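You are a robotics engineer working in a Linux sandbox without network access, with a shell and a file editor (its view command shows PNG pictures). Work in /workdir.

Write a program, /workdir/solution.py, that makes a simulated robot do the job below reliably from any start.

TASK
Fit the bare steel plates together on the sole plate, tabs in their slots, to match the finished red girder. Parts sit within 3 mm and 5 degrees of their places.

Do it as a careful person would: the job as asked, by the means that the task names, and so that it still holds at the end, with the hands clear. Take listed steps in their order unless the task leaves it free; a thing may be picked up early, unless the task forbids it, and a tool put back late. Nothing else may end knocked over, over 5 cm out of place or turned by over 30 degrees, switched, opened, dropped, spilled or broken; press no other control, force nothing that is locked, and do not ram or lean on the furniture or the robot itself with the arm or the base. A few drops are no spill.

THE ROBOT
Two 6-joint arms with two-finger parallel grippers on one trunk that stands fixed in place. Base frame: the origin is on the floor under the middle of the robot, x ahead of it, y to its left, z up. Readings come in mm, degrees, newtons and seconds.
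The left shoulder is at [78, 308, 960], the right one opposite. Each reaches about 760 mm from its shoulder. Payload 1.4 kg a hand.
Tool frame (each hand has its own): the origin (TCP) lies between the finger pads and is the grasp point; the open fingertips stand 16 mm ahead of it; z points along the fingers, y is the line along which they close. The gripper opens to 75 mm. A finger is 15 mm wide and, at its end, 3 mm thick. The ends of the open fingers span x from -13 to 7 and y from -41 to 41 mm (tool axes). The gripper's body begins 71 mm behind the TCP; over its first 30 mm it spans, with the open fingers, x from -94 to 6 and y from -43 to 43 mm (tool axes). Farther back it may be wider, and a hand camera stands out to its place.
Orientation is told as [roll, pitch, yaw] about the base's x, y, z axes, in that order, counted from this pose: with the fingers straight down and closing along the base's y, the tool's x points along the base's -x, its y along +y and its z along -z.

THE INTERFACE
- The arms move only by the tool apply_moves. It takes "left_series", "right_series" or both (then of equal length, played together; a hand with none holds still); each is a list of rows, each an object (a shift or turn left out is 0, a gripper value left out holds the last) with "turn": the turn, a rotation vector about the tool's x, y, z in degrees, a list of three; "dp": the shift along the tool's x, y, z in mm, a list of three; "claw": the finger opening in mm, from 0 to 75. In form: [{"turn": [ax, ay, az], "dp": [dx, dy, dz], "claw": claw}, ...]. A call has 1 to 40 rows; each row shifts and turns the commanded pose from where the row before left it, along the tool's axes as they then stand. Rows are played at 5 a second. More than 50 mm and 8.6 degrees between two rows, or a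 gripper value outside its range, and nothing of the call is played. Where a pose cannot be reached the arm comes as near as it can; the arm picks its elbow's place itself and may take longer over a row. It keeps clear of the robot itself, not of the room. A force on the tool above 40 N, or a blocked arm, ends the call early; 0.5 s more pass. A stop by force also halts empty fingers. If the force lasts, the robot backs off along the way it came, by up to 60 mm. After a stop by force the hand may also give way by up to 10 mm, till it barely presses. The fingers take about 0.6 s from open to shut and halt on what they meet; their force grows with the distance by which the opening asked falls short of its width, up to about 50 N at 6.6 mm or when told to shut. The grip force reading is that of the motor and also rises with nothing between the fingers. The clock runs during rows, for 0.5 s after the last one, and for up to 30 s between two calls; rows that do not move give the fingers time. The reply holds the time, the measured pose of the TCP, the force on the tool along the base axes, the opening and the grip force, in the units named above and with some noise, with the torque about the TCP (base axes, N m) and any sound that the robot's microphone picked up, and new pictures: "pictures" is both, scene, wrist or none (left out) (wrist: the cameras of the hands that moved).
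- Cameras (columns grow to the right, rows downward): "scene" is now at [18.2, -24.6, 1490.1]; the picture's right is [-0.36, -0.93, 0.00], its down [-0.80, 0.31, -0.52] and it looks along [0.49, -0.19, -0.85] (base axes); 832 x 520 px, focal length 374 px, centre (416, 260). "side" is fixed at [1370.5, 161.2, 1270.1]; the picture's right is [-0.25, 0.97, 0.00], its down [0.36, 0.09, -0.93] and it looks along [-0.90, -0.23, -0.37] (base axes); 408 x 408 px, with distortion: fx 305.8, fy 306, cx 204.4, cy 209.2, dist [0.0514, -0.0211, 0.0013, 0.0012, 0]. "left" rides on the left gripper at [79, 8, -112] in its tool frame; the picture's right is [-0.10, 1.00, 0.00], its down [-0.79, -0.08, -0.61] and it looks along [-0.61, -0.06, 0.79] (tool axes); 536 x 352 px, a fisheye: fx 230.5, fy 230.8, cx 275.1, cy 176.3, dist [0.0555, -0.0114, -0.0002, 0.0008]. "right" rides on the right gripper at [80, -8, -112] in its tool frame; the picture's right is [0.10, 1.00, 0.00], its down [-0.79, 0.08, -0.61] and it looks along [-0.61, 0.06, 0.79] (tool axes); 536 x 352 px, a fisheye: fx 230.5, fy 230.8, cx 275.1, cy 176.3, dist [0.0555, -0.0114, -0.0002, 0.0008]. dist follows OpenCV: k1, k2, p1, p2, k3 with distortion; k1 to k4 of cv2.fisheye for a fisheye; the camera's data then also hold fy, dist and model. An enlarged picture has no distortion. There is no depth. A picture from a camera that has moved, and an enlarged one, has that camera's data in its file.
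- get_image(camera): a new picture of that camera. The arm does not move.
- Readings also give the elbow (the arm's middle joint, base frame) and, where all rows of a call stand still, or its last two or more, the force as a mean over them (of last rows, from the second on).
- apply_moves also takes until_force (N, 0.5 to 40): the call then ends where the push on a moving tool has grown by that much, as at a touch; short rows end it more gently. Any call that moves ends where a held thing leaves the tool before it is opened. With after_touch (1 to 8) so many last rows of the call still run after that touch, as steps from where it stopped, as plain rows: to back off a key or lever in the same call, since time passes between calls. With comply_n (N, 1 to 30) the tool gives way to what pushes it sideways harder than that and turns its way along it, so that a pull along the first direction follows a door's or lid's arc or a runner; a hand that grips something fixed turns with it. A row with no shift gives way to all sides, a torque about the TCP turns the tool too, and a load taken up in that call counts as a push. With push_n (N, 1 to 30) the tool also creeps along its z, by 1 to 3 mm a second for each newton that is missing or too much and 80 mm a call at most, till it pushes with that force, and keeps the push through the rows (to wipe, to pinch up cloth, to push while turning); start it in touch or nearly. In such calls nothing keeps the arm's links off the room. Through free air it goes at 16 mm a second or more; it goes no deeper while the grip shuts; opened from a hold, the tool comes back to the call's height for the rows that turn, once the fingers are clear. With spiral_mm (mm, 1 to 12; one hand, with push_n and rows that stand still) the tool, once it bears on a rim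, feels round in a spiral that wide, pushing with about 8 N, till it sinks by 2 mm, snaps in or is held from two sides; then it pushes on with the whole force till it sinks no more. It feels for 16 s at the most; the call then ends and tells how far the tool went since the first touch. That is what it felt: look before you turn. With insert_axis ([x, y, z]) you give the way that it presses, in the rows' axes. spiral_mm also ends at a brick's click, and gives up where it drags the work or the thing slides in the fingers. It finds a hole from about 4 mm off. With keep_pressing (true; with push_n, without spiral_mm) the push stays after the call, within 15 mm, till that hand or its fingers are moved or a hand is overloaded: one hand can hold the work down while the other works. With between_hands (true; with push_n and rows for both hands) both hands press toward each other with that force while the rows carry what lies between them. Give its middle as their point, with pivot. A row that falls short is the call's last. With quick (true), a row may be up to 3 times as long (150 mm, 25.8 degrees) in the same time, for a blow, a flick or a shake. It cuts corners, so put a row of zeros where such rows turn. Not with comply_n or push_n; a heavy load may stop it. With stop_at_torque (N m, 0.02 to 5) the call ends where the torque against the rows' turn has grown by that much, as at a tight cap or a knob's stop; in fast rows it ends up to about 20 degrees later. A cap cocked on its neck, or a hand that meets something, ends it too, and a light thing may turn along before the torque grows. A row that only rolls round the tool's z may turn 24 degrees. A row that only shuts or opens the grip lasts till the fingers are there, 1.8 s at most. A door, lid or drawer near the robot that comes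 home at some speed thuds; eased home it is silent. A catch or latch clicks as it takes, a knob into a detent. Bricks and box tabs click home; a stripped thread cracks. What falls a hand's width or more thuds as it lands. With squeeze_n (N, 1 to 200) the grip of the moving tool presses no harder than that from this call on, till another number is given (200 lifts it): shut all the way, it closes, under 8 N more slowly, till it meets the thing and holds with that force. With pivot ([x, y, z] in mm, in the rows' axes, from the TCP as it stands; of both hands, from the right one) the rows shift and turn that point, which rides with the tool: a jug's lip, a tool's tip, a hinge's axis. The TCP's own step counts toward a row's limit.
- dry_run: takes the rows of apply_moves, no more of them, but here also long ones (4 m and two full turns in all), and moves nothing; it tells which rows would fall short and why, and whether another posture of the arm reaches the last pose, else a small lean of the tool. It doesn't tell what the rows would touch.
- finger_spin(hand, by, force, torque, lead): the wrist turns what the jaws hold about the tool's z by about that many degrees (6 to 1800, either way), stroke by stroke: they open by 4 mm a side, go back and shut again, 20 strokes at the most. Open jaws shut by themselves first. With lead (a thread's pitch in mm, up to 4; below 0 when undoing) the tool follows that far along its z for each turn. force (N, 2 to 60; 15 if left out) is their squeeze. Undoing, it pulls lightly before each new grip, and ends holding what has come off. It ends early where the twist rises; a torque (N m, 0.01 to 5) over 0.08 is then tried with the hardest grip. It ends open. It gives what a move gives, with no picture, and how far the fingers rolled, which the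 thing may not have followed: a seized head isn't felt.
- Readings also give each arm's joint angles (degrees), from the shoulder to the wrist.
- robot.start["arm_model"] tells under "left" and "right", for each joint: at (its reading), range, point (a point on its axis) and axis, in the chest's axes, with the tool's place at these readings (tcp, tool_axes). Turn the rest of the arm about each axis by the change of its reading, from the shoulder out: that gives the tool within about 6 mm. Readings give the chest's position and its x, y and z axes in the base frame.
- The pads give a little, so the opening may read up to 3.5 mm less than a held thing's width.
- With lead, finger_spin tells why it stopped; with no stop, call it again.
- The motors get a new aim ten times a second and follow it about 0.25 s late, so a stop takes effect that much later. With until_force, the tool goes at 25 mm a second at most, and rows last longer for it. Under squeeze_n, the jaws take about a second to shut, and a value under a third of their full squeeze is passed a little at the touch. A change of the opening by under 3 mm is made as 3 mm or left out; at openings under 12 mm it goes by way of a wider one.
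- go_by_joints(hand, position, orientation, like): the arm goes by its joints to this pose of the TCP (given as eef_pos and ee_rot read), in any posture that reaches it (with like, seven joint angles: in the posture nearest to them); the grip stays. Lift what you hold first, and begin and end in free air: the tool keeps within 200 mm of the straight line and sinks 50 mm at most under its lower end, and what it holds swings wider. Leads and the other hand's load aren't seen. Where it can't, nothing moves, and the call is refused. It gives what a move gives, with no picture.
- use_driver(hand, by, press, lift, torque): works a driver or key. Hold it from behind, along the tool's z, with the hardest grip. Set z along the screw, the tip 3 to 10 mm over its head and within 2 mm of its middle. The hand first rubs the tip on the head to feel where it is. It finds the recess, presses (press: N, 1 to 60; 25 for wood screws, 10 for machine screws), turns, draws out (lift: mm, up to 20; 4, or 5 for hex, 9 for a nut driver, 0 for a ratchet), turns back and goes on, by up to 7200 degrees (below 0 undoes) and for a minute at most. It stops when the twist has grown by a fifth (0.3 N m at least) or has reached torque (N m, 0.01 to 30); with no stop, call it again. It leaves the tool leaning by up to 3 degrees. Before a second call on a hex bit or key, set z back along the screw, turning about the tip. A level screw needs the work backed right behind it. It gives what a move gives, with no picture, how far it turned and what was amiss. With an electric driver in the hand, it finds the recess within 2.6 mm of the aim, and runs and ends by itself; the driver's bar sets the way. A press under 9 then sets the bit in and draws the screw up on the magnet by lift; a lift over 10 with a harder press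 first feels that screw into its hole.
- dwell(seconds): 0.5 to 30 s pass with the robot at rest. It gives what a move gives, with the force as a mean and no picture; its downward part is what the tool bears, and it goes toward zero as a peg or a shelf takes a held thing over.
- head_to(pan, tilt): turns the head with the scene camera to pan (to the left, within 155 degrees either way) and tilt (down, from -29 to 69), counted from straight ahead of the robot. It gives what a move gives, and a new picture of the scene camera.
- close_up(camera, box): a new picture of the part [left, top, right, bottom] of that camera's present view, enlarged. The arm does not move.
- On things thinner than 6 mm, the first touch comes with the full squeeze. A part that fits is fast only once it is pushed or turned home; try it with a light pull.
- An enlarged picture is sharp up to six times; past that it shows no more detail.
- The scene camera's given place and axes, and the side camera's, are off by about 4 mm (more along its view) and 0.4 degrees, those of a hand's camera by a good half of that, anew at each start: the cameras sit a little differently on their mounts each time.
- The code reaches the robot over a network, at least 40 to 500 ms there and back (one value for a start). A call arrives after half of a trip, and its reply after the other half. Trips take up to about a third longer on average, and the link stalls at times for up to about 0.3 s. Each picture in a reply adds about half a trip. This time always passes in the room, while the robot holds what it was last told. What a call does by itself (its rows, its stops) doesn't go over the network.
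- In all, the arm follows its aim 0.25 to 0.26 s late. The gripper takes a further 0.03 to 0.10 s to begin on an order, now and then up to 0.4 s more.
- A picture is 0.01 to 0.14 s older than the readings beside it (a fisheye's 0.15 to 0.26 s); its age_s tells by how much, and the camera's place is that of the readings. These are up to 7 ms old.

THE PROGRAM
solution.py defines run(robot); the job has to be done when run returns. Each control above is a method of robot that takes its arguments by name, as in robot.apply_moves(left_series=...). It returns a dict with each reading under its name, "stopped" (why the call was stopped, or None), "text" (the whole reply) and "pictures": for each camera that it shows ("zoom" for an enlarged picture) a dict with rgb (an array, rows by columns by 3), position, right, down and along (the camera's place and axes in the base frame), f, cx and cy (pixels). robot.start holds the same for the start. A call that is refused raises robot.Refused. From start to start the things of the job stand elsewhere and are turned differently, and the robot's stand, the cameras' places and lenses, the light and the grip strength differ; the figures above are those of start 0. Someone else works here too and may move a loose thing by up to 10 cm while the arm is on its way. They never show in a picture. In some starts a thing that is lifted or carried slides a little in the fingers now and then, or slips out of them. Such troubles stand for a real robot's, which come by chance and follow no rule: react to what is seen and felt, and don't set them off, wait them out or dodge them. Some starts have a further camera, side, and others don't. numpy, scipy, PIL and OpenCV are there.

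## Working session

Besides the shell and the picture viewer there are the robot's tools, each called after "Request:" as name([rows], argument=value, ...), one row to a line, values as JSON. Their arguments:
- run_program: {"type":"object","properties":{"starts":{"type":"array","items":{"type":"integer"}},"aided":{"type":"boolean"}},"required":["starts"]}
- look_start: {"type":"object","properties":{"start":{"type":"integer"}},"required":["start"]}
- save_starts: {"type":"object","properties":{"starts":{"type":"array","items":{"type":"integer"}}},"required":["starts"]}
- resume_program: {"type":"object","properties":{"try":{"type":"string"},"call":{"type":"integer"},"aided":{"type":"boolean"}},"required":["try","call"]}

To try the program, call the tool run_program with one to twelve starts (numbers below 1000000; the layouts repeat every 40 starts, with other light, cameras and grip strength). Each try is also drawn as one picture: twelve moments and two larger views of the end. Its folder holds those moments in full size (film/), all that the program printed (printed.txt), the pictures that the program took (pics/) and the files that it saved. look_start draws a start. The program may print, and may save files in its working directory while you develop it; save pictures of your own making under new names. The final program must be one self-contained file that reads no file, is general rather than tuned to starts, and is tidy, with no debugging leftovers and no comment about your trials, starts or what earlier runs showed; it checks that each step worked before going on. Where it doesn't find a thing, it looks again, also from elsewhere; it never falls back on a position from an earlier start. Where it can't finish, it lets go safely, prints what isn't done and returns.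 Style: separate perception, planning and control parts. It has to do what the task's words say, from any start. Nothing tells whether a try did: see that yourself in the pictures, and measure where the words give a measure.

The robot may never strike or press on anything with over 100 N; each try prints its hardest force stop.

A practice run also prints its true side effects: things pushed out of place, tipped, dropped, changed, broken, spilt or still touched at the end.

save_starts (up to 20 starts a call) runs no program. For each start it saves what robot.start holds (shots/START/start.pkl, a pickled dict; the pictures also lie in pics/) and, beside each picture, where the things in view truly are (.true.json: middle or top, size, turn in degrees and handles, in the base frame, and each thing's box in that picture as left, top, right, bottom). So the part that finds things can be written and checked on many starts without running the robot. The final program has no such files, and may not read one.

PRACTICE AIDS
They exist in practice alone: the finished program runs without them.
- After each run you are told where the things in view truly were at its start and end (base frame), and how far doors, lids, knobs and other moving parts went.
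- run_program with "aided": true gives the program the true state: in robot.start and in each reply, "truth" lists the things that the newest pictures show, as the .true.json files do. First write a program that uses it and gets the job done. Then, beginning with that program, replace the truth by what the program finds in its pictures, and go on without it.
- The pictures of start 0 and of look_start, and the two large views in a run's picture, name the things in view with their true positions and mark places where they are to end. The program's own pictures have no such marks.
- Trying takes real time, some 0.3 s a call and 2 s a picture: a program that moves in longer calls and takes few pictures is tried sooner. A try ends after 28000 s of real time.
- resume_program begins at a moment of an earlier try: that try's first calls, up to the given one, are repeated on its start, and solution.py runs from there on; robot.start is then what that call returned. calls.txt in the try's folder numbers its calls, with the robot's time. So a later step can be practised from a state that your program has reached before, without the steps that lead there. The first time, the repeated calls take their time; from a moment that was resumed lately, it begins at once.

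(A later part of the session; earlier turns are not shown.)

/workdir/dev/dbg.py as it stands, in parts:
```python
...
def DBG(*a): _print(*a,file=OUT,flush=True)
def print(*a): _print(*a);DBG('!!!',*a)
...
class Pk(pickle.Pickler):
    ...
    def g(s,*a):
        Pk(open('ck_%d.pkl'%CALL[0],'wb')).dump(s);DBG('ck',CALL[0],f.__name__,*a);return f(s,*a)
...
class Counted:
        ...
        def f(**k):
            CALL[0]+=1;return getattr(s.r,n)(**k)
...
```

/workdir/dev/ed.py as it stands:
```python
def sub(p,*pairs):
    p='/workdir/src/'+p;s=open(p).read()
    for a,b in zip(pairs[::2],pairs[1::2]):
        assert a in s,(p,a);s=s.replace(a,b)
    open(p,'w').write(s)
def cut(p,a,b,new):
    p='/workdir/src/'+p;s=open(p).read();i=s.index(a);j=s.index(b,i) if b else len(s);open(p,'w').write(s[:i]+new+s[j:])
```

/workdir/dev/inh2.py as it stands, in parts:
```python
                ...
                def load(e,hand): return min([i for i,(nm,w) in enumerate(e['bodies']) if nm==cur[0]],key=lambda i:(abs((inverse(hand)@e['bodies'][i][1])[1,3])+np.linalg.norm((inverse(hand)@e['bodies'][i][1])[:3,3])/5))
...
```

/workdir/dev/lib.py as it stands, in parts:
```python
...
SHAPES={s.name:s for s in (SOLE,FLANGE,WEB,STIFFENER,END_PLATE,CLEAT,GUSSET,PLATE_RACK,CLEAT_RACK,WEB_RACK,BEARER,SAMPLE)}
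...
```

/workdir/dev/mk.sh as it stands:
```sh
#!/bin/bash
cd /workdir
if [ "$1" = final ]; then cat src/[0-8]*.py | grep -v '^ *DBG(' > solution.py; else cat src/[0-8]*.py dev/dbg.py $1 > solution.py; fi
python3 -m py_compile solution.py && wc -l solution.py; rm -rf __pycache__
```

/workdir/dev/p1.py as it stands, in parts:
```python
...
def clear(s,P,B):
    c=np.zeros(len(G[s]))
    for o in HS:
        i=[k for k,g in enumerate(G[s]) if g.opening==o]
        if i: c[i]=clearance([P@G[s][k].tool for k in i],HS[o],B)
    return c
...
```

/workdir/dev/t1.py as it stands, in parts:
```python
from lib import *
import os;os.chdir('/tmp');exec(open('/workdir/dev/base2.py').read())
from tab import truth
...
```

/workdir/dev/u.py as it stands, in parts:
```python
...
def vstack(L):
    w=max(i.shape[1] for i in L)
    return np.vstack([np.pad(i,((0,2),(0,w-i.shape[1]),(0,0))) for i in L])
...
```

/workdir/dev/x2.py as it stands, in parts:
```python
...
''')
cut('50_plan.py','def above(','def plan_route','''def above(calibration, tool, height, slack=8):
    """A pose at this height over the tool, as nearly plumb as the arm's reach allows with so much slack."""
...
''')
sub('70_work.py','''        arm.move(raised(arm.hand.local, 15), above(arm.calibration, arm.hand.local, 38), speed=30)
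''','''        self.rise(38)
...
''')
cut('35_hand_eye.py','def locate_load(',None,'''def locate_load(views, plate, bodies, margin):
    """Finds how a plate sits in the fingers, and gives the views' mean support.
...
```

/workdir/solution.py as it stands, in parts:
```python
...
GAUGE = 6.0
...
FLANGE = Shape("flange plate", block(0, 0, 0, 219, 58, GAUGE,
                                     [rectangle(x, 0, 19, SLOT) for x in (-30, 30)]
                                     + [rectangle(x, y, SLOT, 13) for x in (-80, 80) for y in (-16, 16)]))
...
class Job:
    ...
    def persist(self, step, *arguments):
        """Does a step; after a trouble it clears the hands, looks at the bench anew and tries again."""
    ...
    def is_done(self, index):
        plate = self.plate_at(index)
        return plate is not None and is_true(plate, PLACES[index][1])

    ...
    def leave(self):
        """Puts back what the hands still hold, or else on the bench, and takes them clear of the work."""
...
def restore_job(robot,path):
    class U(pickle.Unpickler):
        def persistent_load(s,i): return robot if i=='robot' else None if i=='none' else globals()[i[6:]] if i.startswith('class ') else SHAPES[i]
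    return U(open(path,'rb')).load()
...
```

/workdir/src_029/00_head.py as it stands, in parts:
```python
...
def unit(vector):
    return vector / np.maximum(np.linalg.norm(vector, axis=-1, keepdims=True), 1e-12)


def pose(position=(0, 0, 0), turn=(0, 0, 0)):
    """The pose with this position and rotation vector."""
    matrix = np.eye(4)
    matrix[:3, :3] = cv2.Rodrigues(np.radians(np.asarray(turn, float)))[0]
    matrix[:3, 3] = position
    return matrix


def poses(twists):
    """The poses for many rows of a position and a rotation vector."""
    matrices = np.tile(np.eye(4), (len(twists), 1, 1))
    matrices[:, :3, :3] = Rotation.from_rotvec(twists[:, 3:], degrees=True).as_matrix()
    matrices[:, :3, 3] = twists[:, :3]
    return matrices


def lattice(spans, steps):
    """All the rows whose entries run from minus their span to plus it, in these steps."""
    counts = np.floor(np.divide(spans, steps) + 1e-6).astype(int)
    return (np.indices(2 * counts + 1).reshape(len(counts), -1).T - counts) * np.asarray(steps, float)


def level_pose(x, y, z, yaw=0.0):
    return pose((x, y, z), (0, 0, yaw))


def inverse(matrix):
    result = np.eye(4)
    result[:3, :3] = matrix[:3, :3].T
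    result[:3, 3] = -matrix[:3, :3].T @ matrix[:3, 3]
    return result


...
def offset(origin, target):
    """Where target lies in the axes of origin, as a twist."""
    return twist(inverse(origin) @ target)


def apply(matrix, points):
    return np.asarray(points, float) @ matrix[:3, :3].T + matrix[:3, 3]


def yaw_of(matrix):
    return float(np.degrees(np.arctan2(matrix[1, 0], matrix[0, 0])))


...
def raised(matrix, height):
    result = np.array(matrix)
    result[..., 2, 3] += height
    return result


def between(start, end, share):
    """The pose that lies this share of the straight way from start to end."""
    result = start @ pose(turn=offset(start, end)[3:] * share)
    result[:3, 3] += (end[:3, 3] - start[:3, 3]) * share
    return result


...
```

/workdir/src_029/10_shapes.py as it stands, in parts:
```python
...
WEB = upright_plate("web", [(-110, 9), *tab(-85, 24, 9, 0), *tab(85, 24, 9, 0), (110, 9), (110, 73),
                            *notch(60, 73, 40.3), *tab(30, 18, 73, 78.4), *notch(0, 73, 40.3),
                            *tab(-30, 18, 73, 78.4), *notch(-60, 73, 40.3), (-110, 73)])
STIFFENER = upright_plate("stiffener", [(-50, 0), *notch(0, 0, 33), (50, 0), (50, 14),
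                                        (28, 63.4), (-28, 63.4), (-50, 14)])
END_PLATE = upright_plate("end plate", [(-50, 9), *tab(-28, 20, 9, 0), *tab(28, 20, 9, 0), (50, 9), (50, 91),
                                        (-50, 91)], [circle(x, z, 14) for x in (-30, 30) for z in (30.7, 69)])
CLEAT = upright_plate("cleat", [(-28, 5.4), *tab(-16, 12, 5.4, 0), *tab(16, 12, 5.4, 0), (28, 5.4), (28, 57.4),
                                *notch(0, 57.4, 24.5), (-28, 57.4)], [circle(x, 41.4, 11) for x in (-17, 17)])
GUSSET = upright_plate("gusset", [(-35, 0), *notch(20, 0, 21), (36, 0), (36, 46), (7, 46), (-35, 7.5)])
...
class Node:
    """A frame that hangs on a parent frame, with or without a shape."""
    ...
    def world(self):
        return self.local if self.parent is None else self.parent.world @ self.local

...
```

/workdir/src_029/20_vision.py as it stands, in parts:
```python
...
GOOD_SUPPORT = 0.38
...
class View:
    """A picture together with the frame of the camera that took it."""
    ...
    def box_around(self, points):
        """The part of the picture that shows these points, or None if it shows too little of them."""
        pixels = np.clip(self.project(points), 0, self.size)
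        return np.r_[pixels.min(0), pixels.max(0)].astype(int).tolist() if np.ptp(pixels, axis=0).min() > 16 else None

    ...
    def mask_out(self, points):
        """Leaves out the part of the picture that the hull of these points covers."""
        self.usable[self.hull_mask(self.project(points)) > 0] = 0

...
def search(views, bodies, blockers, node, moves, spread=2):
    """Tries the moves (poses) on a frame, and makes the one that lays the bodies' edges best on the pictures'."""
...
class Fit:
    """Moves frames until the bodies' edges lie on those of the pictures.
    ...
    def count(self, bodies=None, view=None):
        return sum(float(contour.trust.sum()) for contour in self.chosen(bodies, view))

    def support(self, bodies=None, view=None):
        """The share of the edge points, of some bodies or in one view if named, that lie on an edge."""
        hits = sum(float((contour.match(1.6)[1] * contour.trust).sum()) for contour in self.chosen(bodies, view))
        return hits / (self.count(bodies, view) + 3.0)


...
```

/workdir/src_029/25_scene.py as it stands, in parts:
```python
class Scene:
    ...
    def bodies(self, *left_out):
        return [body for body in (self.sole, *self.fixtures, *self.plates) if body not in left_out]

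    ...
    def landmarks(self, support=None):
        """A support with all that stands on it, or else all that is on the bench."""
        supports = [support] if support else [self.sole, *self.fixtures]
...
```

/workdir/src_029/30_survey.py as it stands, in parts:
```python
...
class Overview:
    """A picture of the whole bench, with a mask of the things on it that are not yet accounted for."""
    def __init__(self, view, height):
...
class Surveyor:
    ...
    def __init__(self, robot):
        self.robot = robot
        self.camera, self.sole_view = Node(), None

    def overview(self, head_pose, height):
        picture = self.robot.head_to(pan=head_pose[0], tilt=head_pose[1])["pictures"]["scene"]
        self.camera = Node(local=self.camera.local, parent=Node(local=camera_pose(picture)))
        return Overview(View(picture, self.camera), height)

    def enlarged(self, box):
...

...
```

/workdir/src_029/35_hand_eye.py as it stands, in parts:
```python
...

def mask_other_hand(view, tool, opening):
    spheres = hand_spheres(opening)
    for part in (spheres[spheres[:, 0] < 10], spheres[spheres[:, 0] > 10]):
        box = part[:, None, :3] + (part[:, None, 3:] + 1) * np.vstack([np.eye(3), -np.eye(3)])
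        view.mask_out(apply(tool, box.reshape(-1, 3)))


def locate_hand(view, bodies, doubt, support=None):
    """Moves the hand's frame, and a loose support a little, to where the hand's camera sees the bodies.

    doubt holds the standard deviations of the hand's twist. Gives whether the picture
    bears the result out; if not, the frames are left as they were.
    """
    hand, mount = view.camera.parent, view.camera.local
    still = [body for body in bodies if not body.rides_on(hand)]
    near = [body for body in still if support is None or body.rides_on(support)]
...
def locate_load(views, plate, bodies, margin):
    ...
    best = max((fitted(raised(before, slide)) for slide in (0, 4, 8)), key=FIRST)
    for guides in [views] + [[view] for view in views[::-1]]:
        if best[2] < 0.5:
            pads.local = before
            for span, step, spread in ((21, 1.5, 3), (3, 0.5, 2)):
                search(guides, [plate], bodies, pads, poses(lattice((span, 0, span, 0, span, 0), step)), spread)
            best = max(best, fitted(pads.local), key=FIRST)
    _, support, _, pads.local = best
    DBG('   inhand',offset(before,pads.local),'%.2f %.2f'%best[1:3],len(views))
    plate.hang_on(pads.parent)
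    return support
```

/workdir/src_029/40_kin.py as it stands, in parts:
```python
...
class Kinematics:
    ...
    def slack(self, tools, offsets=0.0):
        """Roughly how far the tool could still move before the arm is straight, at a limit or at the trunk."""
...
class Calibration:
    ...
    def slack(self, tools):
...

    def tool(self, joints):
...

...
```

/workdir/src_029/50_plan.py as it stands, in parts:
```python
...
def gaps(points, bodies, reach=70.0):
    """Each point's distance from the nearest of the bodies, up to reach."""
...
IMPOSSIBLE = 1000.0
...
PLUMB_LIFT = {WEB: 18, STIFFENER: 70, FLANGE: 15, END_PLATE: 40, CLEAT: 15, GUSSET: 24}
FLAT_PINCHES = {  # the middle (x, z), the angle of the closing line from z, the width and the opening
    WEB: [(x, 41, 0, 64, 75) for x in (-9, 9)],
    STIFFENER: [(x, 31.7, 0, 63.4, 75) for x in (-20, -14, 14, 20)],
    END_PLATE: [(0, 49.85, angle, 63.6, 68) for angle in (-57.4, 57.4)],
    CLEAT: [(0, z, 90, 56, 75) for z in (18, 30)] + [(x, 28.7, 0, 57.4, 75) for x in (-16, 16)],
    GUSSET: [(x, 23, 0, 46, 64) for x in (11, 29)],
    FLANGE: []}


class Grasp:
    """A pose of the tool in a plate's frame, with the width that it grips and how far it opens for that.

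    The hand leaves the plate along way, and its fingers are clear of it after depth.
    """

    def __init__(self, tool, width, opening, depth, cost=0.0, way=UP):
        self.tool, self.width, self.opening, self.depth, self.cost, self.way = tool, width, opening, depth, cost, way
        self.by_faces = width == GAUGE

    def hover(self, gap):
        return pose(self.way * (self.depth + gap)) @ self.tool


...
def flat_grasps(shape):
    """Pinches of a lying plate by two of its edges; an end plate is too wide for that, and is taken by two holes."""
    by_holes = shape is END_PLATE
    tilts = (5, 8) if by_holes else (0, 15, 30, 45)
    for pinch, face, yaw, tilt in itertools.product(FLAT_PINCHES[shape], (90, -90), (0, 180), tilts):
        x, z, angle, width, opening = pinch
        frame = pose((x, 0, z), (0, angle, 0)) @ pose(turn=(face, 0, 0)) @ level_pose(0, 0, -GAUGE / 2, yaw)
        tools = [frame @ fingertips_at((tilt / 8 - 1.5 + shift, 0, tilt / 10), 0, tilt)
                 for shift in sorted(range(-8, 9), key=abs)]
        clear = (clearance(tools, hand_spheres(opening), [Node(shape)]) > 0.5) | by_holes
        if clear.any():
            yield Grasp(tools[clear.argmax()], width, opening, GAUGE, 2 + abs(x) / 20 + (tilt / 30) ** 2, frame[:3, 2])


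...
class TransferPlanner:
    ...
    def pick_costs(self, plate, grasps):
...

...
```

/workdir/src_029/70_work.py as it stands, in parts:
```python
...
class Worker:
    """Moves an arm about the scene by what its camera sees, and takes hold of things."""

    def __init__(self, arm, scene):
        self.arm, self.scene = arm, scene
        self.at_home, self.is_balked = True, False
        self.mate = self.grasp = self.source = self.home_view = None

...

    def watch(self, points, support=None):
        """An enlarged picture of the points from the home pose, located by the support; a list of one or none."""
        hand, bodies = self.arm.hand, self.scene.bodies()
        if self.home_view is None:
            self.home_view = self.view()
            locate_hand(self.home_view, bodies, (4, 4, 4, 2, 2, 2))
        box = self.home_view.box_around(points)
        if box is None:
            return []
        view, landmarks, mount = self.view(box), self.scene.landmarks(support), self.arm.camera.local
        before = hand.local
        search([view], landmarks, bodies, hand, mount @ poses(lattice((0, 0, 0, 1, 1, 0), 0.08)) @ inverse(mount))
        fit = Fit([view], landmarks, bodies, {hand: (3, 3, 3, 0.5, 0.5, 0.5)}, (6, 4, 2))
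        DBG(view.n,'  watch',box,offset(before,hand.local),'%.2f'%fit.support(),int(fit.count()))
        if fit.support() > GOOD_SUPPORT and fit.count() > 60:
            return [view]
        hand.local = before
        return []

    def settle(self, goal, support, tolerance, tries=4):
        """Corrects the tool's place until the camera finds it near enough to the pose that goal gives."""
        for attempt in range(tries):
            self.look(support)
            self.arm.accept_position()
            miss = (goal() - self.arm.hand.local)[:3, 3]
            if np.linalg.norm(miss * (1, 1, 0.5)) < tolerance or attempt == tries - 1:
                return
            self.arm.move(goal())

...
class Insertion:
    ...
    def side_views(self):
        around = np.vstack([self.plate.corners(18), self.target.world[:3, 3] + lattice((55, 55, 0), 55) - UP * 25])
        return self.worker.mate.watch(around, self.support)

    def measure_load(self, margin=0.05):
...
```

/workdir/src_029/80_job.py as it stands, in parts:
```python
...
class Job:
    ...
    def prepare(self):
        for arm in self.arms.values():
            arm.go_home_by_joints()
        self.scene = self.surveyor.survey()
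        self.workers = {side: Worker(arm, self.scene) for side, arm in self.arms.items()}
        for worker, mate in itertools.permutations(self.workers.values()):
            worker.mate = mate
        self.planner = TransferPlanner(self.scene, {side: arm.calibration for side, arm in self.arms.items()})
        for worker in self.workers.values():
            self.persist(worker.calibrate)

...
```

```bash
cd /workdir; cat > dev/t7.py <<'EOF'
from lib import *
import collections
def job_at(path):
    class U(pickle.Unpickler):
        def persistent_load(s,i): return None if i in('robot','none') else globals()[i[6:]] if i.startswith('class ') else SHAPES[i]
    return U(open(path,'rb')).load()
NEW={WEB:[(x,z,90,53,56) for x in(-30,30) for z in (50,64)],STIFFENER:[(x,7,90,46.5,50) for x in(-26.75,26.75)],GUSSET:[(29.75,11,90,12.5,16)],CLEAT:[],END_PLATE:[]}
if __name__=='__main__':
  G={}
  for s in NEW:
    old=list(flat_grasps(s));FLAT_PINCHES[s]=NEW[s];new=list(flat_grasps(s));G[s]=old,new
    print(s.name,len(old),len(new),collections.Counter(round(np.degrees(np.arccos(abs(g.tool[1,2])))) for g in new))
  J=job_at('/workdir/runs/030_start83/ck_104.pkl');p=[p for p in J.scene.plates if p.shape is WEB][0]
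  print(np.sort(J.planner.pick_costs(p,G[WEB][1]),1)[:,:4])
  rng=np.random.default_rng(0);S=collections.defaultdict(list)
  for d in sorted(glob.glob('/workdir/runs/029_*')):
    cks=sorted(glob.glob(d+'/ck_*'),key=lambda f:int(f.split('_')[-1][:-4]))
    J=job_at(cks[0]);sc=J.scene
    for s in NEW:
      for k in range(8):
        P=[p for p in sc.plates if p.shape is s];p=P[rng.integers(len(P))];par,loc=p.parent,p.local;W=p.world;p.parent=None
        for t in range(300):
            xy=between(W,sc.sole.world,rng.uniform())[:2,3]+rng.normal(0,50,2)
            p.local=level_pose(*xy,sc.bench_height+3,yaw_of(W)+rng.normal(0,25))@pose(turn=(rng.choice([-90,90]),0,0))@pose(-s.middle)
            if gaps(apply(p.local,s.outline),sc.bodies(p)).min()>3: break
        r=[J.planner.pick_costs(p,g).min()<IMPOSSIBLE if g else False for g in G[s]]
        allg=G[s][0]+G[s][1];reach=max(c.slack(raised(p.local,12)@np.array([g.tool for g in allg])).max() for c in J.planner.calibrations.values())>4
        S[s.name].append((r[0],r[0] or r[1],reach));p.parent,p.local=par,loc
  for k,v in S.items(): print(k,np.mean(v,0))
EOF
cd dev; time python3 t7.py
```

```text
web 32 64 Counter({0: 16, 15: 16, 30: 16, 45: 16})
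stiffener 64 32 Counter({0: 8, 15: 8, 30: 8, 45: 8})
gusset 32 16 Counter({0: 4, 15: 4, 30: 4, 45: 4})
cleat 64 0 Counter()
end plate 16 0 Counter()
[[1836.33 2257.15 2382.03 2548.32]
 [   4.5     4.5     4.84    5.91]]
web [0.14 0.88 0.91]
stiffener [0.72 0.79 0.95]
gusset [0.71 0.93 0.98]
cleat [0.98 0.98 1.  ]
end plate [0.42 0.42 0.43]
real	1m8.816s
user	1m8.617s
sys	0m0.132s
```

```bash
cd /workdir; cat > /tmp/e.py <<'EOF'
import sys;sys.path.insert(0,'/workdir/dev')
from ed import *
cut('50_plan.py','FLAT_PINCHES = {','class Grasp:','''FLAT_PINCHES = {  # the middle (x, z), the angle of the closing line from z, the width and the opening
    WEB: [(x, 41, 0, 64, 75) for x in (-9, 9)] + [(x, z, 90, 53, 56) for x in (-30, 30) for z in (50, 64)],
    STIFFENER: [(x, 31.7, 0, 63.4, 75) for x in (-20, -14, 14, 20)] + [(x, 7, 90, 46.5, 53) for x in (-28.5, 28.5)],
    END_PLATE: [(0, 49.85, angle, 63.6, 68) for angle in (-57.4, 57.4)],
    CLEAT: [(0, z, 90, 56, 75) for z in (18, 30)] + [(x, 28.7, 0, 57.4, 75) for x in (-16, 16)],
    GUSSET: [(x, 23, 0, 46, 64) for x in (11, 29)] + [(29.75, 11, 90, 12.5, 16)],
    FLANGE: []}


''')
sub('50_plan.py','(x, 7, 90, 46.5, 53) for x in (-28.5, 28.5)','(x, 7, 90, 46.5, 50) for x in (-26.8, 26.8)',
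'''            yield Grasp(tools[clear.argmax()], width, opening, GAUGE, 2 + abs(x) / 20 + (tilt / 30) ** 2, frame[:3, 2])
''','''            cost = 2 + 3 * (opening - width < 8) + np.hypot(x, z - shape.middle[2]) / 20 + (tilt / 30) ** 2
            yield Grasp(tools[clear.argmax()], width, opening, GAUGE, cost, frame[:3, 2])
''')
EOF
python3 /tmp/e.py; cat > dev/res.sh <<'EOF'
#!/bin/bash
# res.sh RUNDIR CALL FROM TO : builds a solution.py that goes on from a checkpoint
cat > /tmp/res.py <<E2
def _run(robot):
    job=restore_job(robot,'/workdir/runs/$1/ck_$2.pkl')
    try:
        for c in range($3,$4+1): job.persist(job.complete,c)
    except Trouble as e: print('Stopping',e)
    job.leave();print([job.is_done(i) for i in range(11)])
E2
bash /workdir/dev/mk.sh /tmp/res.py
EOF
bash dev/res.sh 030_start83 104 1 1
```

```text
2726 solution.py
```

Request:
resume_program(try="030_start83", call=104)

```text
start 83: the program ran to its end; ended at 471 s after 89 calls; force stops 0; side effects: none; picture: runs/031_start83/film.png
truly, at the start (base frame, mm): sole plate middle [642.0, -64.0, 745.0], turned -118.0 degrees; slotted web middle [650.0, -390.0, 787.0], turned -90.0 degrees; stiffener middle [550.0, 250.0, 780.0], turned 0.0 degrees; stiffener middle [550.0, 200.0, 780.0], turned 0.0 degrees; stiffener middle [550.0, 100.0, 780.0], turned 0.0 degrees; girder end plate middle [550.0, 300.0, 793.0], turned 0.0 degrees; girder end plate middle [550.0, 150.0, 793.0], turned 0.0 degrees; flange plate middle [439.0, -84.0, 765.0], turned -86.0 degrees; purlin cleat middle [500.0, -365.0, 777.0], turned 0.0 degrees; purlin cleat middle [500.0, -415.0, 777.0], turned 0.0 degrees; slotted gusset middle [500.0, -315.0, 771.0], turned 0.0 degrees;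 slotted gusset middle [500.0, -465.0, 771.0], turned 0.0 degrees
truly, at the end (base frame, mm): sole plate middle [542.0, -80.0, 745.0], turned -98.0 degrees; slotted web middle [542.0, -81.0, 780.0], turned -98.0 degrees; stiffener middle [550.0, 250.0, 780.0], turned 0.0 degrees; stiffener middle [550.0, 200.0, 780.0], turned 0.0 degrees; stiffener middle [550.0, 100.0, 780.0], turned 0.0 degrees; girder end plate middle [550.0, 300.0, 793.0], turned 0.0 degrees; girder end plate middle [550.0, 150.0, 793.0], turned 0.0 degrees; flange plate middle [439.0, -84.0, 765.0], turned -86.0 degrees; purlin cleat middle [500.0, -365.0, 777.0], turned 0.0 degrees; purlin cleat middle [500.0, -415.0, 777.0], turned 0.0 degrees; slotted gusset middle [500.0, -315.0, 771.0], turned 0.0 degrees; slotted gusset middle [500.0, -465.0, 771.0], turned 0.0 degrees
[np.True_, False, False, False, False, False, False, False, False, False, False]
```

```bash
cd /workdir; bash dev/mk.sh final; grep -E '=====|!!!|hand-over|inhand|grasp dev|RESULT|END' runs/031_start83/out.txt | sed -E 's/ +/ /g' | cut -c1-110
```

```text
2643 solution.py
 hand-over cost 22.48057656155625 [1002.6 7.6]
===== web right [ 30. -13.9 44.2 180. -60. -90. ] 53 hand
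 grasp dev [0. 1. 0.4 0.3 0.1 0. ]
 inhand [-0.4 -0.2 0.1 -0. 0.3 0. ] 0.77 0.69 3
 inhand [ 0.1 -0.1 -0.1 -0.2 -0.1 0. ] 0.71 0.63 3
 grasp dev [0.3 0.5 0.4 0. 0.3 0.1]
 inhand [-0. 0. -1.2 0.2 0.4 0.3] 0.61 0.58 2
===== web left [ 19.8 0. 52.7 0. -10.6 0. ] 6.0 bench
 inhand [ 0.1 -0. -0.1 0.2 0.2 0.2] 0.57 0.46 3
RESULT web [ 0.3 0.3 0.3 0.1 0.1 -0.4]
===== web right [ 17. -0. 52.3 0. -30. 180. ] 6.0 sole
 grasp dev [-0.2 0.1 0.7 0. -0.2 0.1]
 inhand [ 0. 0.1 0.5 -0. 0.2 -0.2] 0.58 0.52 3
 inhand [-0.1 0.1 -1.1 -0.2 -0.3 -0.2] 0.63 0.50 3
 inhand [ 0.2 0. -0.1 -0.1 -0.2 -0.2] 0.60 0.50 3
RESULT web [-0. -0.1 0.1 -0. 0. 0.1]
!!! [np.True_, False, False, False, False, False, False, False, False, False, False]
END real 333 cpu 58 MB 250
```

```bash
cd /workdir; cp -r src src_031; cat > /tmp/e.py <<'EOF'
import sys;sys.path.insert(0,'/workdir/dev')
from ed import *
sub('35_hand_eye.py','''def mask_other_hand(view, tool, opening):''','''def mask_hand(view, tool, opening):''',
'''def locate_hand(''','''def anchored(view, landmarks, bodies):
    """Corrects the pose of what carries a camera by the landmarks in an enlarged picture.

    Gives a list of the view, or an empty one if the landmarks are not clear in it.
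    """
    carrier, mount = view.camera.parent, view.camera.local
    before = carrier.local
    search([view], landmarks, bodies, carrier, mount @ poses(lattice((0, 0, 0, 1, 1, 0), 0.08)) @ inverse(mount))
    fit = Fit([view], landmarks, bodies, {carrier: (3, 3, 3, 0.5, 0.5, 0.5)}, (6, 4, 2))
    DBG(view.n,'  watch',offset(before,carrier.local),'%.2f'%fit.support(),int(fit.count()))
    if fit.support() > GOOD_SUPPORT and fit.count() > 60:
        return [view]
    carrier.local = before
    return []


def shows_face(view, plate):
    """Whether a view shows enough of a plate's face to tell how it lies in its own plane."""
    return abs(unit(apply(inverse(plate.world @ plate.shape.frames[0]), view.camera.world[:3, 3]))[2]) > 0.4


def locate_hand(''',
"""'%.2f %.2f'%best[1:3],len(views))""","""'%.2f %.2f'%best[1:3],len(views),*['%.2f/%d'%(f.support(),f.count()) for f in [Fit([v],[plate],bodies,{},(2,)) for v in views]])""")
sub('30_survey.py','''        self.camera, self.sole_view = Node(), None
''','''        self.camera, self.wide_view, self.sole_view = Node(), None, None
''','''        return Overview(View(picture, self.camera), height)
''','''        self.wide_view = View(picture, self.camera)
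        return Overview(self.wide_view, height)
''')
cut('70_work.py','    def watch(self','    def settle(','''    def watch(self, points, support=None):
        """An enlarged picture of the points from the home pose, located by the support; a list of one or none."""
        if self.home_view is None:
            self.home_view = self.view()
            locate_hand(self.home_view, self.scene.bodies(), (4, 4, 4, 2, 2, 2))
        box = self.home_view.box_around(points)
        return anchored(self.view(box), self.scene.landmarks(support), self.scene.bodies()) if box else []

    def watch_from_head(self, points, support):
        """The like from the head's camera, without what this arm covers."""
        arm, box = self.arm, self.surveyor.wide_view.box_around(points)
        if box is None:
            return []
        view, cube = self.surveyor.enlarged(box), lattice((40, 40, 40), 40)
        DBG(view.n,'  head',arm.load and arm.load.shape.name)
        wrist, elbow = apply(arm.hand.local, arm.kinematics.wrist), arm.reply[arm.side + "_elbow"]
        mask_hand(view, arm.hand.local, arm.opening)
        view.mask_out(np.vstack([cube + wrist, cube + elbow]))
        return anchored(view, self.scene.landmarks(support), self.scene.bodies())

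''')
sub('70_work.py','mask_other_hand(','mask_hand(','''    def __init__(self, arm, scene):
        self.arm, self.scene = arm, scene
''','''    def __init__(self, arm, scene, surveyor):
        self.arm, self.scene, self.surveyor = arm, scene, surveyor
''','''        return self.worker.mate.watch(around, self.support)
''','''        views = self.worker.mate.watch(around, self.support)
        if self.plate.shape is not FLANGE and not any(shows_face(view, self.plate) for view in views):
            views += self.worker.watch_from_head(around, self.support)
        return views
''')
sub('80_job.py','Worker(arm, self.scene)','Worker(arm, self.scene, self.surveyor)')
EOF
python3 /tmp/e.py; bash dev/mk.sh final; python3 dev/lint.py; bash dev/mk.sh; python3 -c "
import pickle;L=pickle.load(open('runs/031_start83/log.pkl','rb'));print([list(e['reply']) for e in L.values() if e['tag']=='move'][0])"
```

```text
2668 solution.py
undefined set()
'se "The girder is complete.")\n'
2746 solution.py
['stopped', 'time_s', 'left_eef_pos', 'left_ee_rot', 'left_contact_force', 'left_mean force', 'left_moment', 'left_width', 'left_gripper_force', 'left_joint angles', 'left_elbow', 'right_eef_pos', 'right_ee_rot', 'right_contact_force', 'right_mean force', 'right_moment', 'right_width', 'right_gripper_force', 'right_joint angles', 'right_elbow', "right joints allow a turn about the tool's z of", 'chest position', 'chest axes', 'head pan, tilt']
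```

Request:
run_program(starts=[128,129,130,109,110,97,117,93,94,95,96,98])

```text
start 128: the program ran to its end; ended at 1064 s after 517 calls; force stops 0; side effects: none; picture: runs/032_start128/film.png
truly, at the start (base frame, mm): sole plate middle [594.0, 123.0, 745.0], turned -92.0 degrees; slotted web middle [550.0, -240.0, 787.0], turned -90.0 degrees; stiffener middle [450.0, 400.0, 780.0], turned 0.0 degrees; stiffener middle [450.0, 350.0, 780.0], turned 0.0 degrees; stiffener middle [450.0, 250.0, 780.0], turned 0.0 degrees; girder end plate middle [450.0, 450.0, 793.0], turned 0.0 degrees; girder end plate middle [450.0, 300.0, 793.0], turned 0.0 degrees; flange plate middle [335.0, 70.0, 765.0], turned -90.0 degrees; purlin cleat middle [400.0, -215.0, 777.0], turned 0.0 degrees; purlin cleat middle [400.0, -265.0, 777.0], turned 0.0 degrees; slotted gusset middle [400.0, -165.0, 771.0], turned 0.0 degrees; slotted gusset middle [400.0, -315.0, 771.0], turned 0.0 degrees
truly, at the end (base frame, mm): sole plate middle [453.0, 16.0, 745.0], turned -101.0 degrees; slotted web middle [453.0, 17.0, 780.0], turned -101.0 degrees; stiffener middle [441.0, -42.0, 782.0], turned -11.0 degrees; stiffener middle [453.0, 17.0, 782.0], turned -11.0 degrees; stiffener middle [464.0, 76.0, 782.0], turned -11.0 degrees; girder end plate middle [431.0, -95.0, 786.0], turned -11.0 degrees; girder end plate middle [475.0, 128.0, 786.0], turned -11.0 degrees; flange plate middle [453.0, 17.0, 817.0], turned -101.0 degrees; purlin cleat middle [469.0, 95.0, 843.0], turned -11.0 degrees; purlin cleat middle [437.0, -61.0, 843.0], turned -11.0 degrees; slotted gusset middle [441.0, -41.0, 843.0], turned -101.0 degrees; slotted gusset middle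 [464.0, 76.0, 843.0], turned 79.0 degrees
Trouble: the fingers do not get around the sole plate.
The girder is complete.

start 129: the program ran to its end; ended at 930 s after 490 calls; force stops 0; side effects: none; picture: runs/032_start129/film.png
truly, at the start (base frame, mm): sole plate middle [593.0, 48.0, 745.0], turned -77.0 degrees; slotted web middle [650.0, -240.0, 787.0], turned -90.0 degrees; stiffener middle [550.0, 400.0, 780.0], turned 0.0 degrees; stiffener middle [550.0, 350.0, 780.0], turned 0.0 degrees; stiffener middle [550.0, 250.0, 780.0], turned 0.0 degrees; girder end plate middle [550.0, 450.0, 793.0], turned 0.0 degrees; girder end plate middle [550.0, 300.0, 793.0], turned 0.0 degrees; flange plate middle [435.0, 70.0, 765.0], turned -90.0 degrees; purlin cleat middle [500.0, -215.0, 777.0], turned 0.0 degrees; purlin cleat middle [500.0, -265.0, 777.0], turned 0.0 degrees; slotted gusset middle [500.0, -165.0, 771.0], turned 0.0 degrees; slotted gusset middle [500.0, -315.0, 771.0], turned 0.0 degrees
truly, at the end (base frame, mm): sole plate middle [569.0, 75.0, 745.0], turned -73.0 degrees; slotted web middle [569.0, 75.0, 780.0], turned -73.0 degrees; stiffener middle [552.0, 132.0, 782.0], turned 17.0 degrees; stiffener middle [586.0, 17.0, 782.0], turned 16.0 degrees; stiffener middle [569.0, 75.0, 782.0], turned 16.0 degrees; girder end plate middle [602.0, -34.0, 786.0], turned 16.0 degrees; girder end plate middle [537.0, 185.0, 786.0], turned 17.0 degrees; flange plate middle [569.0, 75.0, 817.0], turned -73.0 degrees; purlin cleat middle [546.0, 151.0, 843.0], turned 17.0 degrees; purlin cleat middle [592.0, -2.0, 843.0], turned 17.0 degrees; slotted gusset middle [586.0, 17.0, 843.0], turned -73.0 degrees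; slotted gusset middle [551.0, 132.0, 843.0], turned 107.0 degrees
The girder is complete.

start 130: the program ran to its end; ended at 863 s after 436 calls; force stops 0; side effects: none; picture: runs/032_start130/film.png
truly, at the start (base frame, mm): sole plate middle [563.0, 4.0, 745.0], turned -109.0 degrees; slotted web middle [600.0, -290.0, 787.0], turned -90.0 degrees; stiffener middle [500.0, 350.0, 780.0], turned 0.0 degrees; stiffener middle [500.0, 300.0, 780.0], turned 0.0 degrees; stiffener middle [500.0, 200.0, 780.0], turned 0.0 degrees; girder end plate middle [500.0, 400.0, 793.0], turned 0.0 degrees; girder end plate middle [500.0, 250.0, 793.0], turned 0.0 degrees; flange plate middle [380.0, 17.0, 765.0], turned -87.0 degrees; purlin cleat middle [450.0, -265.0, 777.0], turned 0.0 degrees; purlin cleat middle [450.0, -315.0, 777.0], turned 0.0 degrees; slotted gusset middle [451.0, -215.0, 771.0], turned 0.0 degrees; slotted gusset middle [451.0, -365.0, 771.0], turned 0.0 degrees
truly, at the end (base frame, mm): sole plate middle [517.0, -49.0, 745.0], turned -90.0 degrees; slotted web middle [517.0, -49.0, 780.0], turned -90.0 degrees; stiffener middle [517.0, 11.0, 782.0], turned 0.0 degrees; stiffener middle [516.0, -109.0, 782.0], turned 0.0 degrees; stiffener middle [517.0, -49.0, 782.0], turned 0.0 degrees; girder end plate middle [518.0, 65.0, 786.0], turned 0.0 degrees; girder end plate middle [516.0, -163.0, 786.0], turned 0.0 degrees; flange plate middle [517.0, -48.0, 817.0], turned -90.0 degrees; purlin cleat middle [516.0, -129.0, 843.0], turned 0.0 degrees; purlin cleat middle [518.0, 31.0, 843.0], turned 0.0 degrees; slotted gusset middle [518.0, 11.0, 843.0], turned 89.0 degrees; slotted gusset middle [516.0, -109.0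, 843.0], turned -91.0 degrees
The girder is complete.

start 109: the program ran to its end; ended at 820 s after 450 calls; force stops 0; side effects: none; picture: runs/032_start109/film.png
truly, at the start (base frame, mm): sole plate middle [530.0, -90.0, 745.0], turned -66.0 degrees; slotted web middle [550.0, -390.0, 787.0], turned -90.0 degrees; stiffener middle [450.0, 250.0, 780.0], turned 0.0 degrees; stiffener middle [450.0, 200.0, 780.0], turned 0.0 degrees; stiffener middle [450.0, 100.0, 780.0], turned 0.0 degrees; girder end plate middle [450.0, 300.0, 793.0], turned 0.0 degrees; girder end plate middle [450.0, 150.0, 793.0], turned 0.0 degrees; flange plate middle [336.0, -80.0, 765.0], turned -88.0 degrees; purlin cleat middle [400.0, -365.0, 777.0], turned 0.0 degrees; purlin cleat middle [400.0, -415.0, 777.0], turned 0.0 degrees; slotted gusset middle [400.0, -315.0, 771.0], turned 0.0 degrees; slotted gusset middle [400.0, -465.0, 771.0], turned 0.0 degrees
truly, at the end (base frame, mm): sole plate middle [507.0, -74.0, 745.0], turned -79.0 degrees; slotted web middle [506.0, -74.0, 780.0], turned 101.0 degrees; stiffener middle [495.0, -16.0, 782.0], turned 10.0 degrees; stiffener middle [506.0, -74.0, 782.0], turned 10.0 degrees; stiffener middle [517.0, -134.0, 782.0], turned 11.0 degrees; girder end plate middle [485.0, 38.0, 786.0], turned 11.0 degrees; girder end plate middle [527.0, -186.0, 786.0], turned 11.0 degrees; flange plate middle [506.0, -74.0, 817.0], turned 101.0 degrees; purlin cleat middle [520.0, -154.0, 843.0], turned 11.0 degrees; purlin cleat middle [491.0, 4.0, 843.0], turned 11.0 degrees; slotted gusset middle [495.0, -16.0, 843.0], turned 101.0 degrees; slotted gusset middle [517.0, -134.0, 843.0], turned -79.0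 degrees
The girder is complete.

start 110: the program ran to its end; ended at 1072 s after 489 calls; force stops 0; side effects: none; picture: runs/032_start110/film.png
truly, at the start (base frame, mm): sole plate middle [628.0, -42.0, 745.0], turned 108.0 degrees; slotted web middle [650.0, -340.0, 787.0], turned -90.0 degrees; stiffener middle [550.0, 300.0, 780.0], turned 0.0 degrees; stiffener middle [550.0, 250.0, 780.0], turned 0.0 degrees; stiffener middle [550.0, 150.0, 780.0], turned 0.0 degrees; girder end plate middle [550.0, 350.0, 793.0], turned 0.0 degrees; girder end plate middle [550.0, 200.0, 793.0], turned 0.0 degrees; flange plate middle [439.0, -34.0, 765.0], turned -90.0 degrees; purlin cleat middle [500.0, -315.0, 777.0], turned 0.0 degrees; purlin cleat middle [500.0, -365.0, 777.0], turned 0.0 degrees; slotted gusset middle [500.0, -265.0, 771.0], turned 0.0 degrees; slotted gusset middle [500.0, -415.0, 771.0], turned 0.0 degrees
truly, at the end (base frame, mm): sole plate middle [534.0, -72.0, 745.0], turned 83.0 degrees; slotted web middle [534.0, -71.0, 780.0], turned -97.0 degrees; stiffener middle [541.0, -11.0, 782.0], turned -6.0 degrees; stiffener middle [534.0, -71.0, 782.0], turned -6.0 degrees; stiffener middle [527.0, -131.0, 782.0], turned -7.0 degrees; girder end plate middle [547.0, 42.0, 786.0], turned -7.0 degrees; girder end plate middle [521.0, -185.0, 786.0], turned -7.0 degrees; flange plate middle [534.0, -72.0, 817.0], turned -97.0 degrees; purlin cleat middle [543.0, 7.0, 843.0], turned -7.0 degrees; purlin cleat middle [524.0, -151.0, 843.0], turned -7.0 degrees; slotted gusset middle [526.0, -132.0, 843.0], turned -97.0 degrees; slotted gusset middle [540.0, -12.0, 843.0], turned 83.0 degrees
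Trouble: the right hand's camera does not show the sole plate where it was.
The girder is complete.

start 97: the program ran to its end; ended at 883 s after 468 calls; force stops 0; side effects: none; picture: runs/032_start97/film.png
truly, at the start (base frame, mm): sole plate middle [477.0, -79.0, 745.0], turned 126.0 degrees; slotted web middle [500.0, -390.0, 787.0], turned -90.0 degrees; stiffener middle [400.0, 250.0, 780.0], turned 0.0 degrees; stiffener middle [400.0, 200.0, 780.0], turned 0.0 degrees; stiffener middle [400.0, 100.0, 780.0], turned 0.0 degrees; girder end plate middle [400.0, 300.0, 793.0], turned 0.0 degrees; girder end plate middle [400.0, 150.0, 793.0], turned 0.0 degrees; flange plate middle [285.0, -80.0, 765.0], turned -90.0 degrees; purlin cleat middle [350.0, -365.0, 777.0], turned 0.0 degrees; purlin cleat middle [350.0, -415.0, 777.0], turned 0.0 degrees; slotted gusset middle [350.0, -315.0, 771.0], turned 0.0 degrees; slotted gusset middle [350.0, -465.0, 771.0], turned 0.0 degrees
truly, at the end (base frame, mm): sole plate middle [477.0, -79.0, 745.0], turned 126.0 degrees; slotted web middle [477.0, -79.0, 780.0], turned -54.0 degrees; stiffener middle [441.0, -31.0, 782.0], turned 36.0 degrees; stiffener middle [512.0, -128.0, 782.0], turned 36.0 degrees; stiffener middle [476.0, -79.0, 782.0], turned 36.0 degrees; girder end plate middle [409.0, 13.0, 786.0], turned 36.0 degrees; girder end plate middle [544.0, -171.0, 786.0], turned 36.0 degrees; flange plate middle [476.0, -79.0, 817.0], turned -53.0 degrees; purlin cleat middle [524.0, -143.0, 843.0], turned 37.0 degrees; purlin cleat middle [428.0, -15.0, 843.0], turned 36.0 degrees; slotted gusset middle [440.0, -30.0, 843.0], turned 126.0 degrees; slotted gusset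 middle [512.0, -127.0, 843.0], turned -54.0 degrees
Trouble: stopped in row 11 (right hand): the held thing left the tool; the commanded pose is now the measured one.
The girder is complete.

start 117: the program ran to its end; ended at 156 s after 44 calls; force stops 0; side effects: none; picture: runs/032_start117/film.png
truly, at the start (base frame, mm): sole plate middle [614.0, -8.0, 745.0], turned -153.0 degrees; slotted web middle [650.0, -340.0, 787.0], turned -90.0 degrees; stiffener middle [550.0, 300.0, 780.0], turned 0.0 degrees; stiffener middle [550.0, 250.0, 780.0], turned 0.0 degrees; stiffener middle [550.0, 150.0, 780.0], turned 0.0 degrees; girder end plate middle [550.0, 350.0, 793.0], turned 0.0 degrees; girder end plate middle [550.0, 200.0, 793.0], turned 0.0 degrees; flange plate middle [435.0, -30.0, 765.0], turned -90.0 degrees; purlin cleat middle [500.0, -315.0, 777.0], turned 0.0 degrees; purlin cleat middle [500.0, -365.0, 777.0], turned 0.0 degrees; slotted gusset middle [500.0, -265.0, 771.0], turned 0.0 degrees; slotted gusset middle [500.0, -415.0, 771.0], turned 0.0 degrees
truly, at the end (base frame, mm): sole plate middle [679.0, -11.0, 745.0], turned -138.0 degrees; slotted web middle [650.0, -340.0, 787.0], turned -90.0 degrees; stiffener middle [550.0, 300.0, 780.0], turned 0.0 degrees; stiffener middle [550.0, 250.0, 780.0], turned 0.0 degrees; stiffener middle [550.0, 150.0, 780.0], turned 0.0 degrees; girder end plate middle [550.0, 350.0, 793.0], turned 0.0 degrees; girder end plate middle [550.0, 200.0, 793.0], turned 0.0 degrees; flange plate middle [435.0, -30.0, 765.0], turned -90.0 degrees; purlin cleat middle [500.0, -315.0, 777.0], turned 0.0 degrees; purlin cleat middle [500.0, -365.0, 777.0], turned 0.0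 degrees; slotted gusset middle [500.0, -265.0, 771.0], turned 0.0 degrees; slotted gusset middle [500.0, -415.0, 771.0], turned 0.0 degrees
Stopping: row 2 steps farther than a row can; nothing moved.
Trouble: stopped in row 17 (right hand): the arm was blocked; the commanded pose is now the measured one.
Not properly fitted: web, stiffener, stiffener, stiffener, flange plate, end plate, end plate, cleat, gusset, cleat, gusset.

start 93: the program ran to its end; ended at 861 s after 477 calls; force stops 0; side effects: none; picture: runs/032_start93/film.png
truly, at the start (base frame, mm): sole plate middle [583.0, 9.0, 745.0], turned 78.0 degrees; slotted web middle [650.0, -290.0, 787.0], turned -90.0 degrees; stiffener middle [550.0, 350.0, 780.0], turned 0.0 degrees; stiffener middle [550.0, 300.0, 780.0], turned 0.0 degrees; stiffener middle [550.0, 200.0, 780.0], turned 0.0 degrees; girder end plate middle [550.0, 400.0, 793.0], turned 0.0 degrees; girder end plate middle [550.0, 250.0, 793.0], turned 0.0 degrees; flange plate middle [435.0, 20.0, 765.0], turned -90.0 degrees; purlin cleat middle [500.0, -265.0, 777.0], turned 0.0 degrees; purlin cleat middle [500.0, -315.0, 777.0], turned 0.0 degrees; slotted gusset middle [500.0, -215.0, 771.0], turned 0.0 degrees; slotted gusset middle [500.0, -365.0, 771.0], turned 0.0 degrees
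truly, at the end (base frame, mm): sole plate middle [559.0, -49.0, 745.0], turned 81.0 degrees; slotted web middle [559.0, -49.0, 780.0], turned -99.0 degrees; stiffener middle [549.0, -109.0, 782.0], turned -9.0 degrees; stiffener middle [559.0, -50.0, 782.0], turned -9.0 degrees; stiffener middle [568.0, 10.0, 782.0], turned -9.0 degrees; girder end plate middle [576.0, 63.0, 786.0], turned -8.0 degrees; girder end plate middle [542.0, -162.0, 786.0], turned -9.0 degrees; flange plate middle [559.0, -50.0, 817.0], turned -99.0 degrees; purlin cleat middle [571.0, 29.0, 843.0], turned -9.0 degrees; purlin cleat middle [546.0, -129.0, 843.0], turned -9.0 degrees; slotted gusset middle [567.0, 9.0, 843.0], turned 81.0 degrees; slotted gusset middle [549.0, -110.0, 843.0], turned -98.0 degrees
The girder is complete.

start 94: the program ran to its end; ended at 920 s after 491 calls; force stops 0; side effects: none; picture: runs/032_start94/film.png
truly, at the start (base frame, mm): sole plate middle [517.0, -25.0, 745.0], turned 139.0 degrees; slotted web middle [550.0, -290.0, 787.0], turned -90.0 degrees; stiffener middle [450.0, 350.0, 780.0], turned 0.0 degrees; stiffener middle [450.0, 300.0, 780.0], turned 0.0 degrees; stiffener middle [450.0, 200.0, 780.0], turned 0.0 degrees; girder end plate middle [450.0, 400.0, 793.0], turned 0.0 degrees; girder end plate middle [450.0, 250.0, 793.0], turned 0.0 degrees; flange plate middle [335.0, 20.0, 765.0], turned -90.0 degrees; purlin cleat middle [400.0, -265.0, 777.0], turned 0.0 degrees; purlin cleat middle [400.0, -315.0, 777.0], turned 0.0 degrees; slotted gusset middle [400.0, -215.0, 771.0], turned 0.0 degrees; slotted gusset middle [400.0, -365.0, 771.0], turned 0.0 degrees
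truly, at the end (base frame, mm): sole plate middle [468.0, -17.0, 745.0], turned 102.0 degrees; slotted web middle [467.0, -17.0, 780.0], turned 102.0 degrees; stiffener middle [467.0, -17.0, 782.0], turned 12.0 degrees; stiffener middle [480.0, -75.0, 782.0], turned 12.0 degrees; stiffener middle [455.0, 42.0, 782.0], turned 12.0 degrees; girder end plate middle [491.0, -128.0, 786.0], turned 12.0 degrees; girder end plate middle [444.0, 95.0, 786.0], turned 12.0 degrees; flange plate middle [467.0, -17.0, 817.0], turned -78.0 degrees; purlin cleat middle [450.0, 61.0, 843.0], turned 12.0 degrees; purlin cleat middle [484.0, -95.0, 843.0], turned 12.0 degrees; slotted gusset middle [454.0, 42.0, 843.0], turned 102.0 degrees; slotted gusset middle [479.0, -76.0, 843.0], turned -78.0 degrees
The girder is complete.

start 95: the program ran to its end; ended at 890 s after 472 calls; force stops 0; side effects: none; picture: runs/032_start95/film.png
truly, at the start (base frame, mm): sole plate middle [623.0, -18.0, 745.0], turned -136.0 degrees; slotted web middle [650.0, -340.0, 787.0], turned -90.0 degrees; stiffener middle [550.0, 300.0, 780.0], turned 0.0 degrees; stiffener middle [550.0, 250.0, 780.0], turned 0.0 degrees; stiffener middle [550.0, 150.0, 780.0], turned 0.0 degrees; girder end plate middle [550.0, 350.0, 793.0], turned 0.0 degrees; girder end plate middle [550.0, 200.0, 793.0], turned 0.0 degrees; flange plate middle [440.0, -33.0, 765.0], turned -93.0 degrees; purlin cleat middle [500.0, -315.0, 777.0], turned 0.0 degrees; purlin cleat middle [500.0, -365.0, 777.0], turned 0.0 degrees; slotted gusset middle [500.0, -265.0, 771.0], turned 0.0 degrees; slotted gusset middle [500.0, -415.0, 771.0], turned 0.0 degrees
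truly, at the end (base frame, mm): sole plate middle [540.0, -38.0, 745.0], turned -93.0 degrees; slotted web middle [539.0, -38.0, 780.0], turned -93.0 degrees; stiffener middle [536.0, -98.0, 782.0], turned -3.0 degrees; stiffener middle [539.0, -38.0, 782.0], turned -3.0 degrees; stiffener middle [542.0, 22.0, 782.0], turned -3.0 degrees; girder end plate middle [545.0, 76.0, 786.0], turned -3.0 degrees; girder end plate middle [534.0, -152.0, 786.0], turned -3.0 degrees; flange plate middle [539.0, -38.0, 817.0], turned -93.0 degrees; purlin cleat middle [544.0, 42.0, 843.0], turned -3.0 degrees; purlin cleat middle [534.0, -118.0, 843.0], turned -3.0 degrees; slotted gusset middle [535.0, -99.0, 843.0], turned -93.0 degrees; slotted gusset middle [542.0, 22.0, 843.0], turned 87.0 degrees
The girder is complete.

start 96: the program ran to its end; ended at 1060 s after 490 calls; force stops 0; side effects: none; picture: runs/032_start96/film.png
truly, at the start (base frame, mm): sole plate middle [611.0, -42.0, 745.0], turned 89.0 degrees; slotted web middle [650.0, -340.0, 787.0], turned -90.0 degrees; stiffener middle [550.0, 300.0, 780.0], turned 0.0 degrees; stiffener middle [550.0, 250.0, 780.0], turned 0.0 degrees; stiffener middle [550.0, 150.0, 780.0], turned 0.0 degrees; girder end plate middle [550.0, 350.0, 793.0], turned 0.0 degrees; girder end plate middle [550.0, 200.0, 793.0], turned 0.0 degrees; flange plate middle [435.0, -27.0, 765.0], turned -87.0 degrees; purlin cleat middle [500.0, -315.0, 777.0], turned 0.0 degrees; purlin cleat middle [500.0, -365.0, 777.0], turned 0.0 degrees; slotted gusset middle [500.0, -265.0, 771.0], turned 0.0 degrees; slotted gusset middle [500.0, -415.0, 771.0], turned 0.0 degrees
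truly, at the end (base frame, mm): sole plate middle [568.0, -68.0, 745.0], turned 70.0 degrees; slotted web middle [567.0, -68.0, 780.0], turned -110.0 degrees; stiffener middle [587.0, -11.0, 782.0], turned -20.0 degrees; stiffener middle [567.0, -68.0, 782.0], turned -20.0 degrees; stiffener middle [546.0, -124.0, 782.0], turned -20.0 degrees; girder end plate middle [606.0, 39.0, 786.0], turned -20.0 degrees; girder end plate middle [529.0, -175.0, 786.0], turned -20.0 degrees; flange plate middle [567.0, -68.0, 817.0], turned -110.0 degrees; purlin cleat middle [594.0, 7.0, 843.0], turned -20.0 degrees; purlin cleat middle [539.0, -144.0, 843.0], turned -20.0 degrees; slotted gusset middle [546.0, -126.0, 843.0], turned -110.0 degrees; slotted gusset middle [587.0, -12.0, 843.0], turned 70.0 degrees
The girder is complete.

start 98: the program ran to its end; ended at 847 s after 491 calls; force stops 0; side effects: none; picture: runs/032_start98/film.png
truly, at the start (base frame, mm): sole plate middle [605.0, -167.0, 745.0], turned 102.0 degrees; slotted web middle [650.0, -440.0, 787.0], turned -90.0 degrees; stiffener middle [550.0, 200.0, 780.0], turned 0.0 degrees; stiffener middle [550.0, 150.0, 780.0], turned 0.0 degrees; stiffener middle [550.0, 50.0, 780.0], turned 0.0 degrees; girder end plate middle [550.0, 250.0, 793.0], turned 0.0 degrees; girder end plate middle [550.0, 100.0, 793.0], turned 0.0 degrees; flange plate middle [435.0, -130.0, 765.0], turned -90.0 degrees; purlin cleat middle [500.0, -415.0, 777.0], turned 0.0 degrees; purlin cleat middle [500.0, -465.0, 777.0], turned 0.0 degrees; slotted gusset middle [500.0, -365.0, 771.0], turned 0.0 degrees; slotted gusset middle [500.0, -515.0, 771.0], turned 0.0 degrees
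truly, at the end (base frame, mm): sole plate middle [564.0, -125.0, 745.0], turned 75.0 degrees; slotted web middle [564.0, -125.0, 780.0], turned -105.0 degrees; stiffener middle [579.0, -67.0, 782.0], turned -15.0 degrees; stiffener middle [563.0, -125.0, 782.0], turned -16.0 degrees; stiffener middle [548.0, -183.0, 782.0], turned -15.0 degrees; girder end plate middle [593.0, -15.0, 786.0], turned -15.0 degrees; girder end plate middle [534.0, -234.0, 786.0], turned -15.0 degrees; flange plate middle [563.0, -125.0, 817.0], turned -105.0 degrees; purlin cleat middle [542.0, -202.0, 843.0], turned -15.0 degrees; purlin cleat middle [584.0, -48.0, 843.0], turned -15.0 degrees; slotted gusset middle [547.0, -184.0, 843.0], turned -105.0 degrees; slotted gusset middle [579.0, -67.0, 843.0], turned 74.0 degrees
The girder is complete.
```

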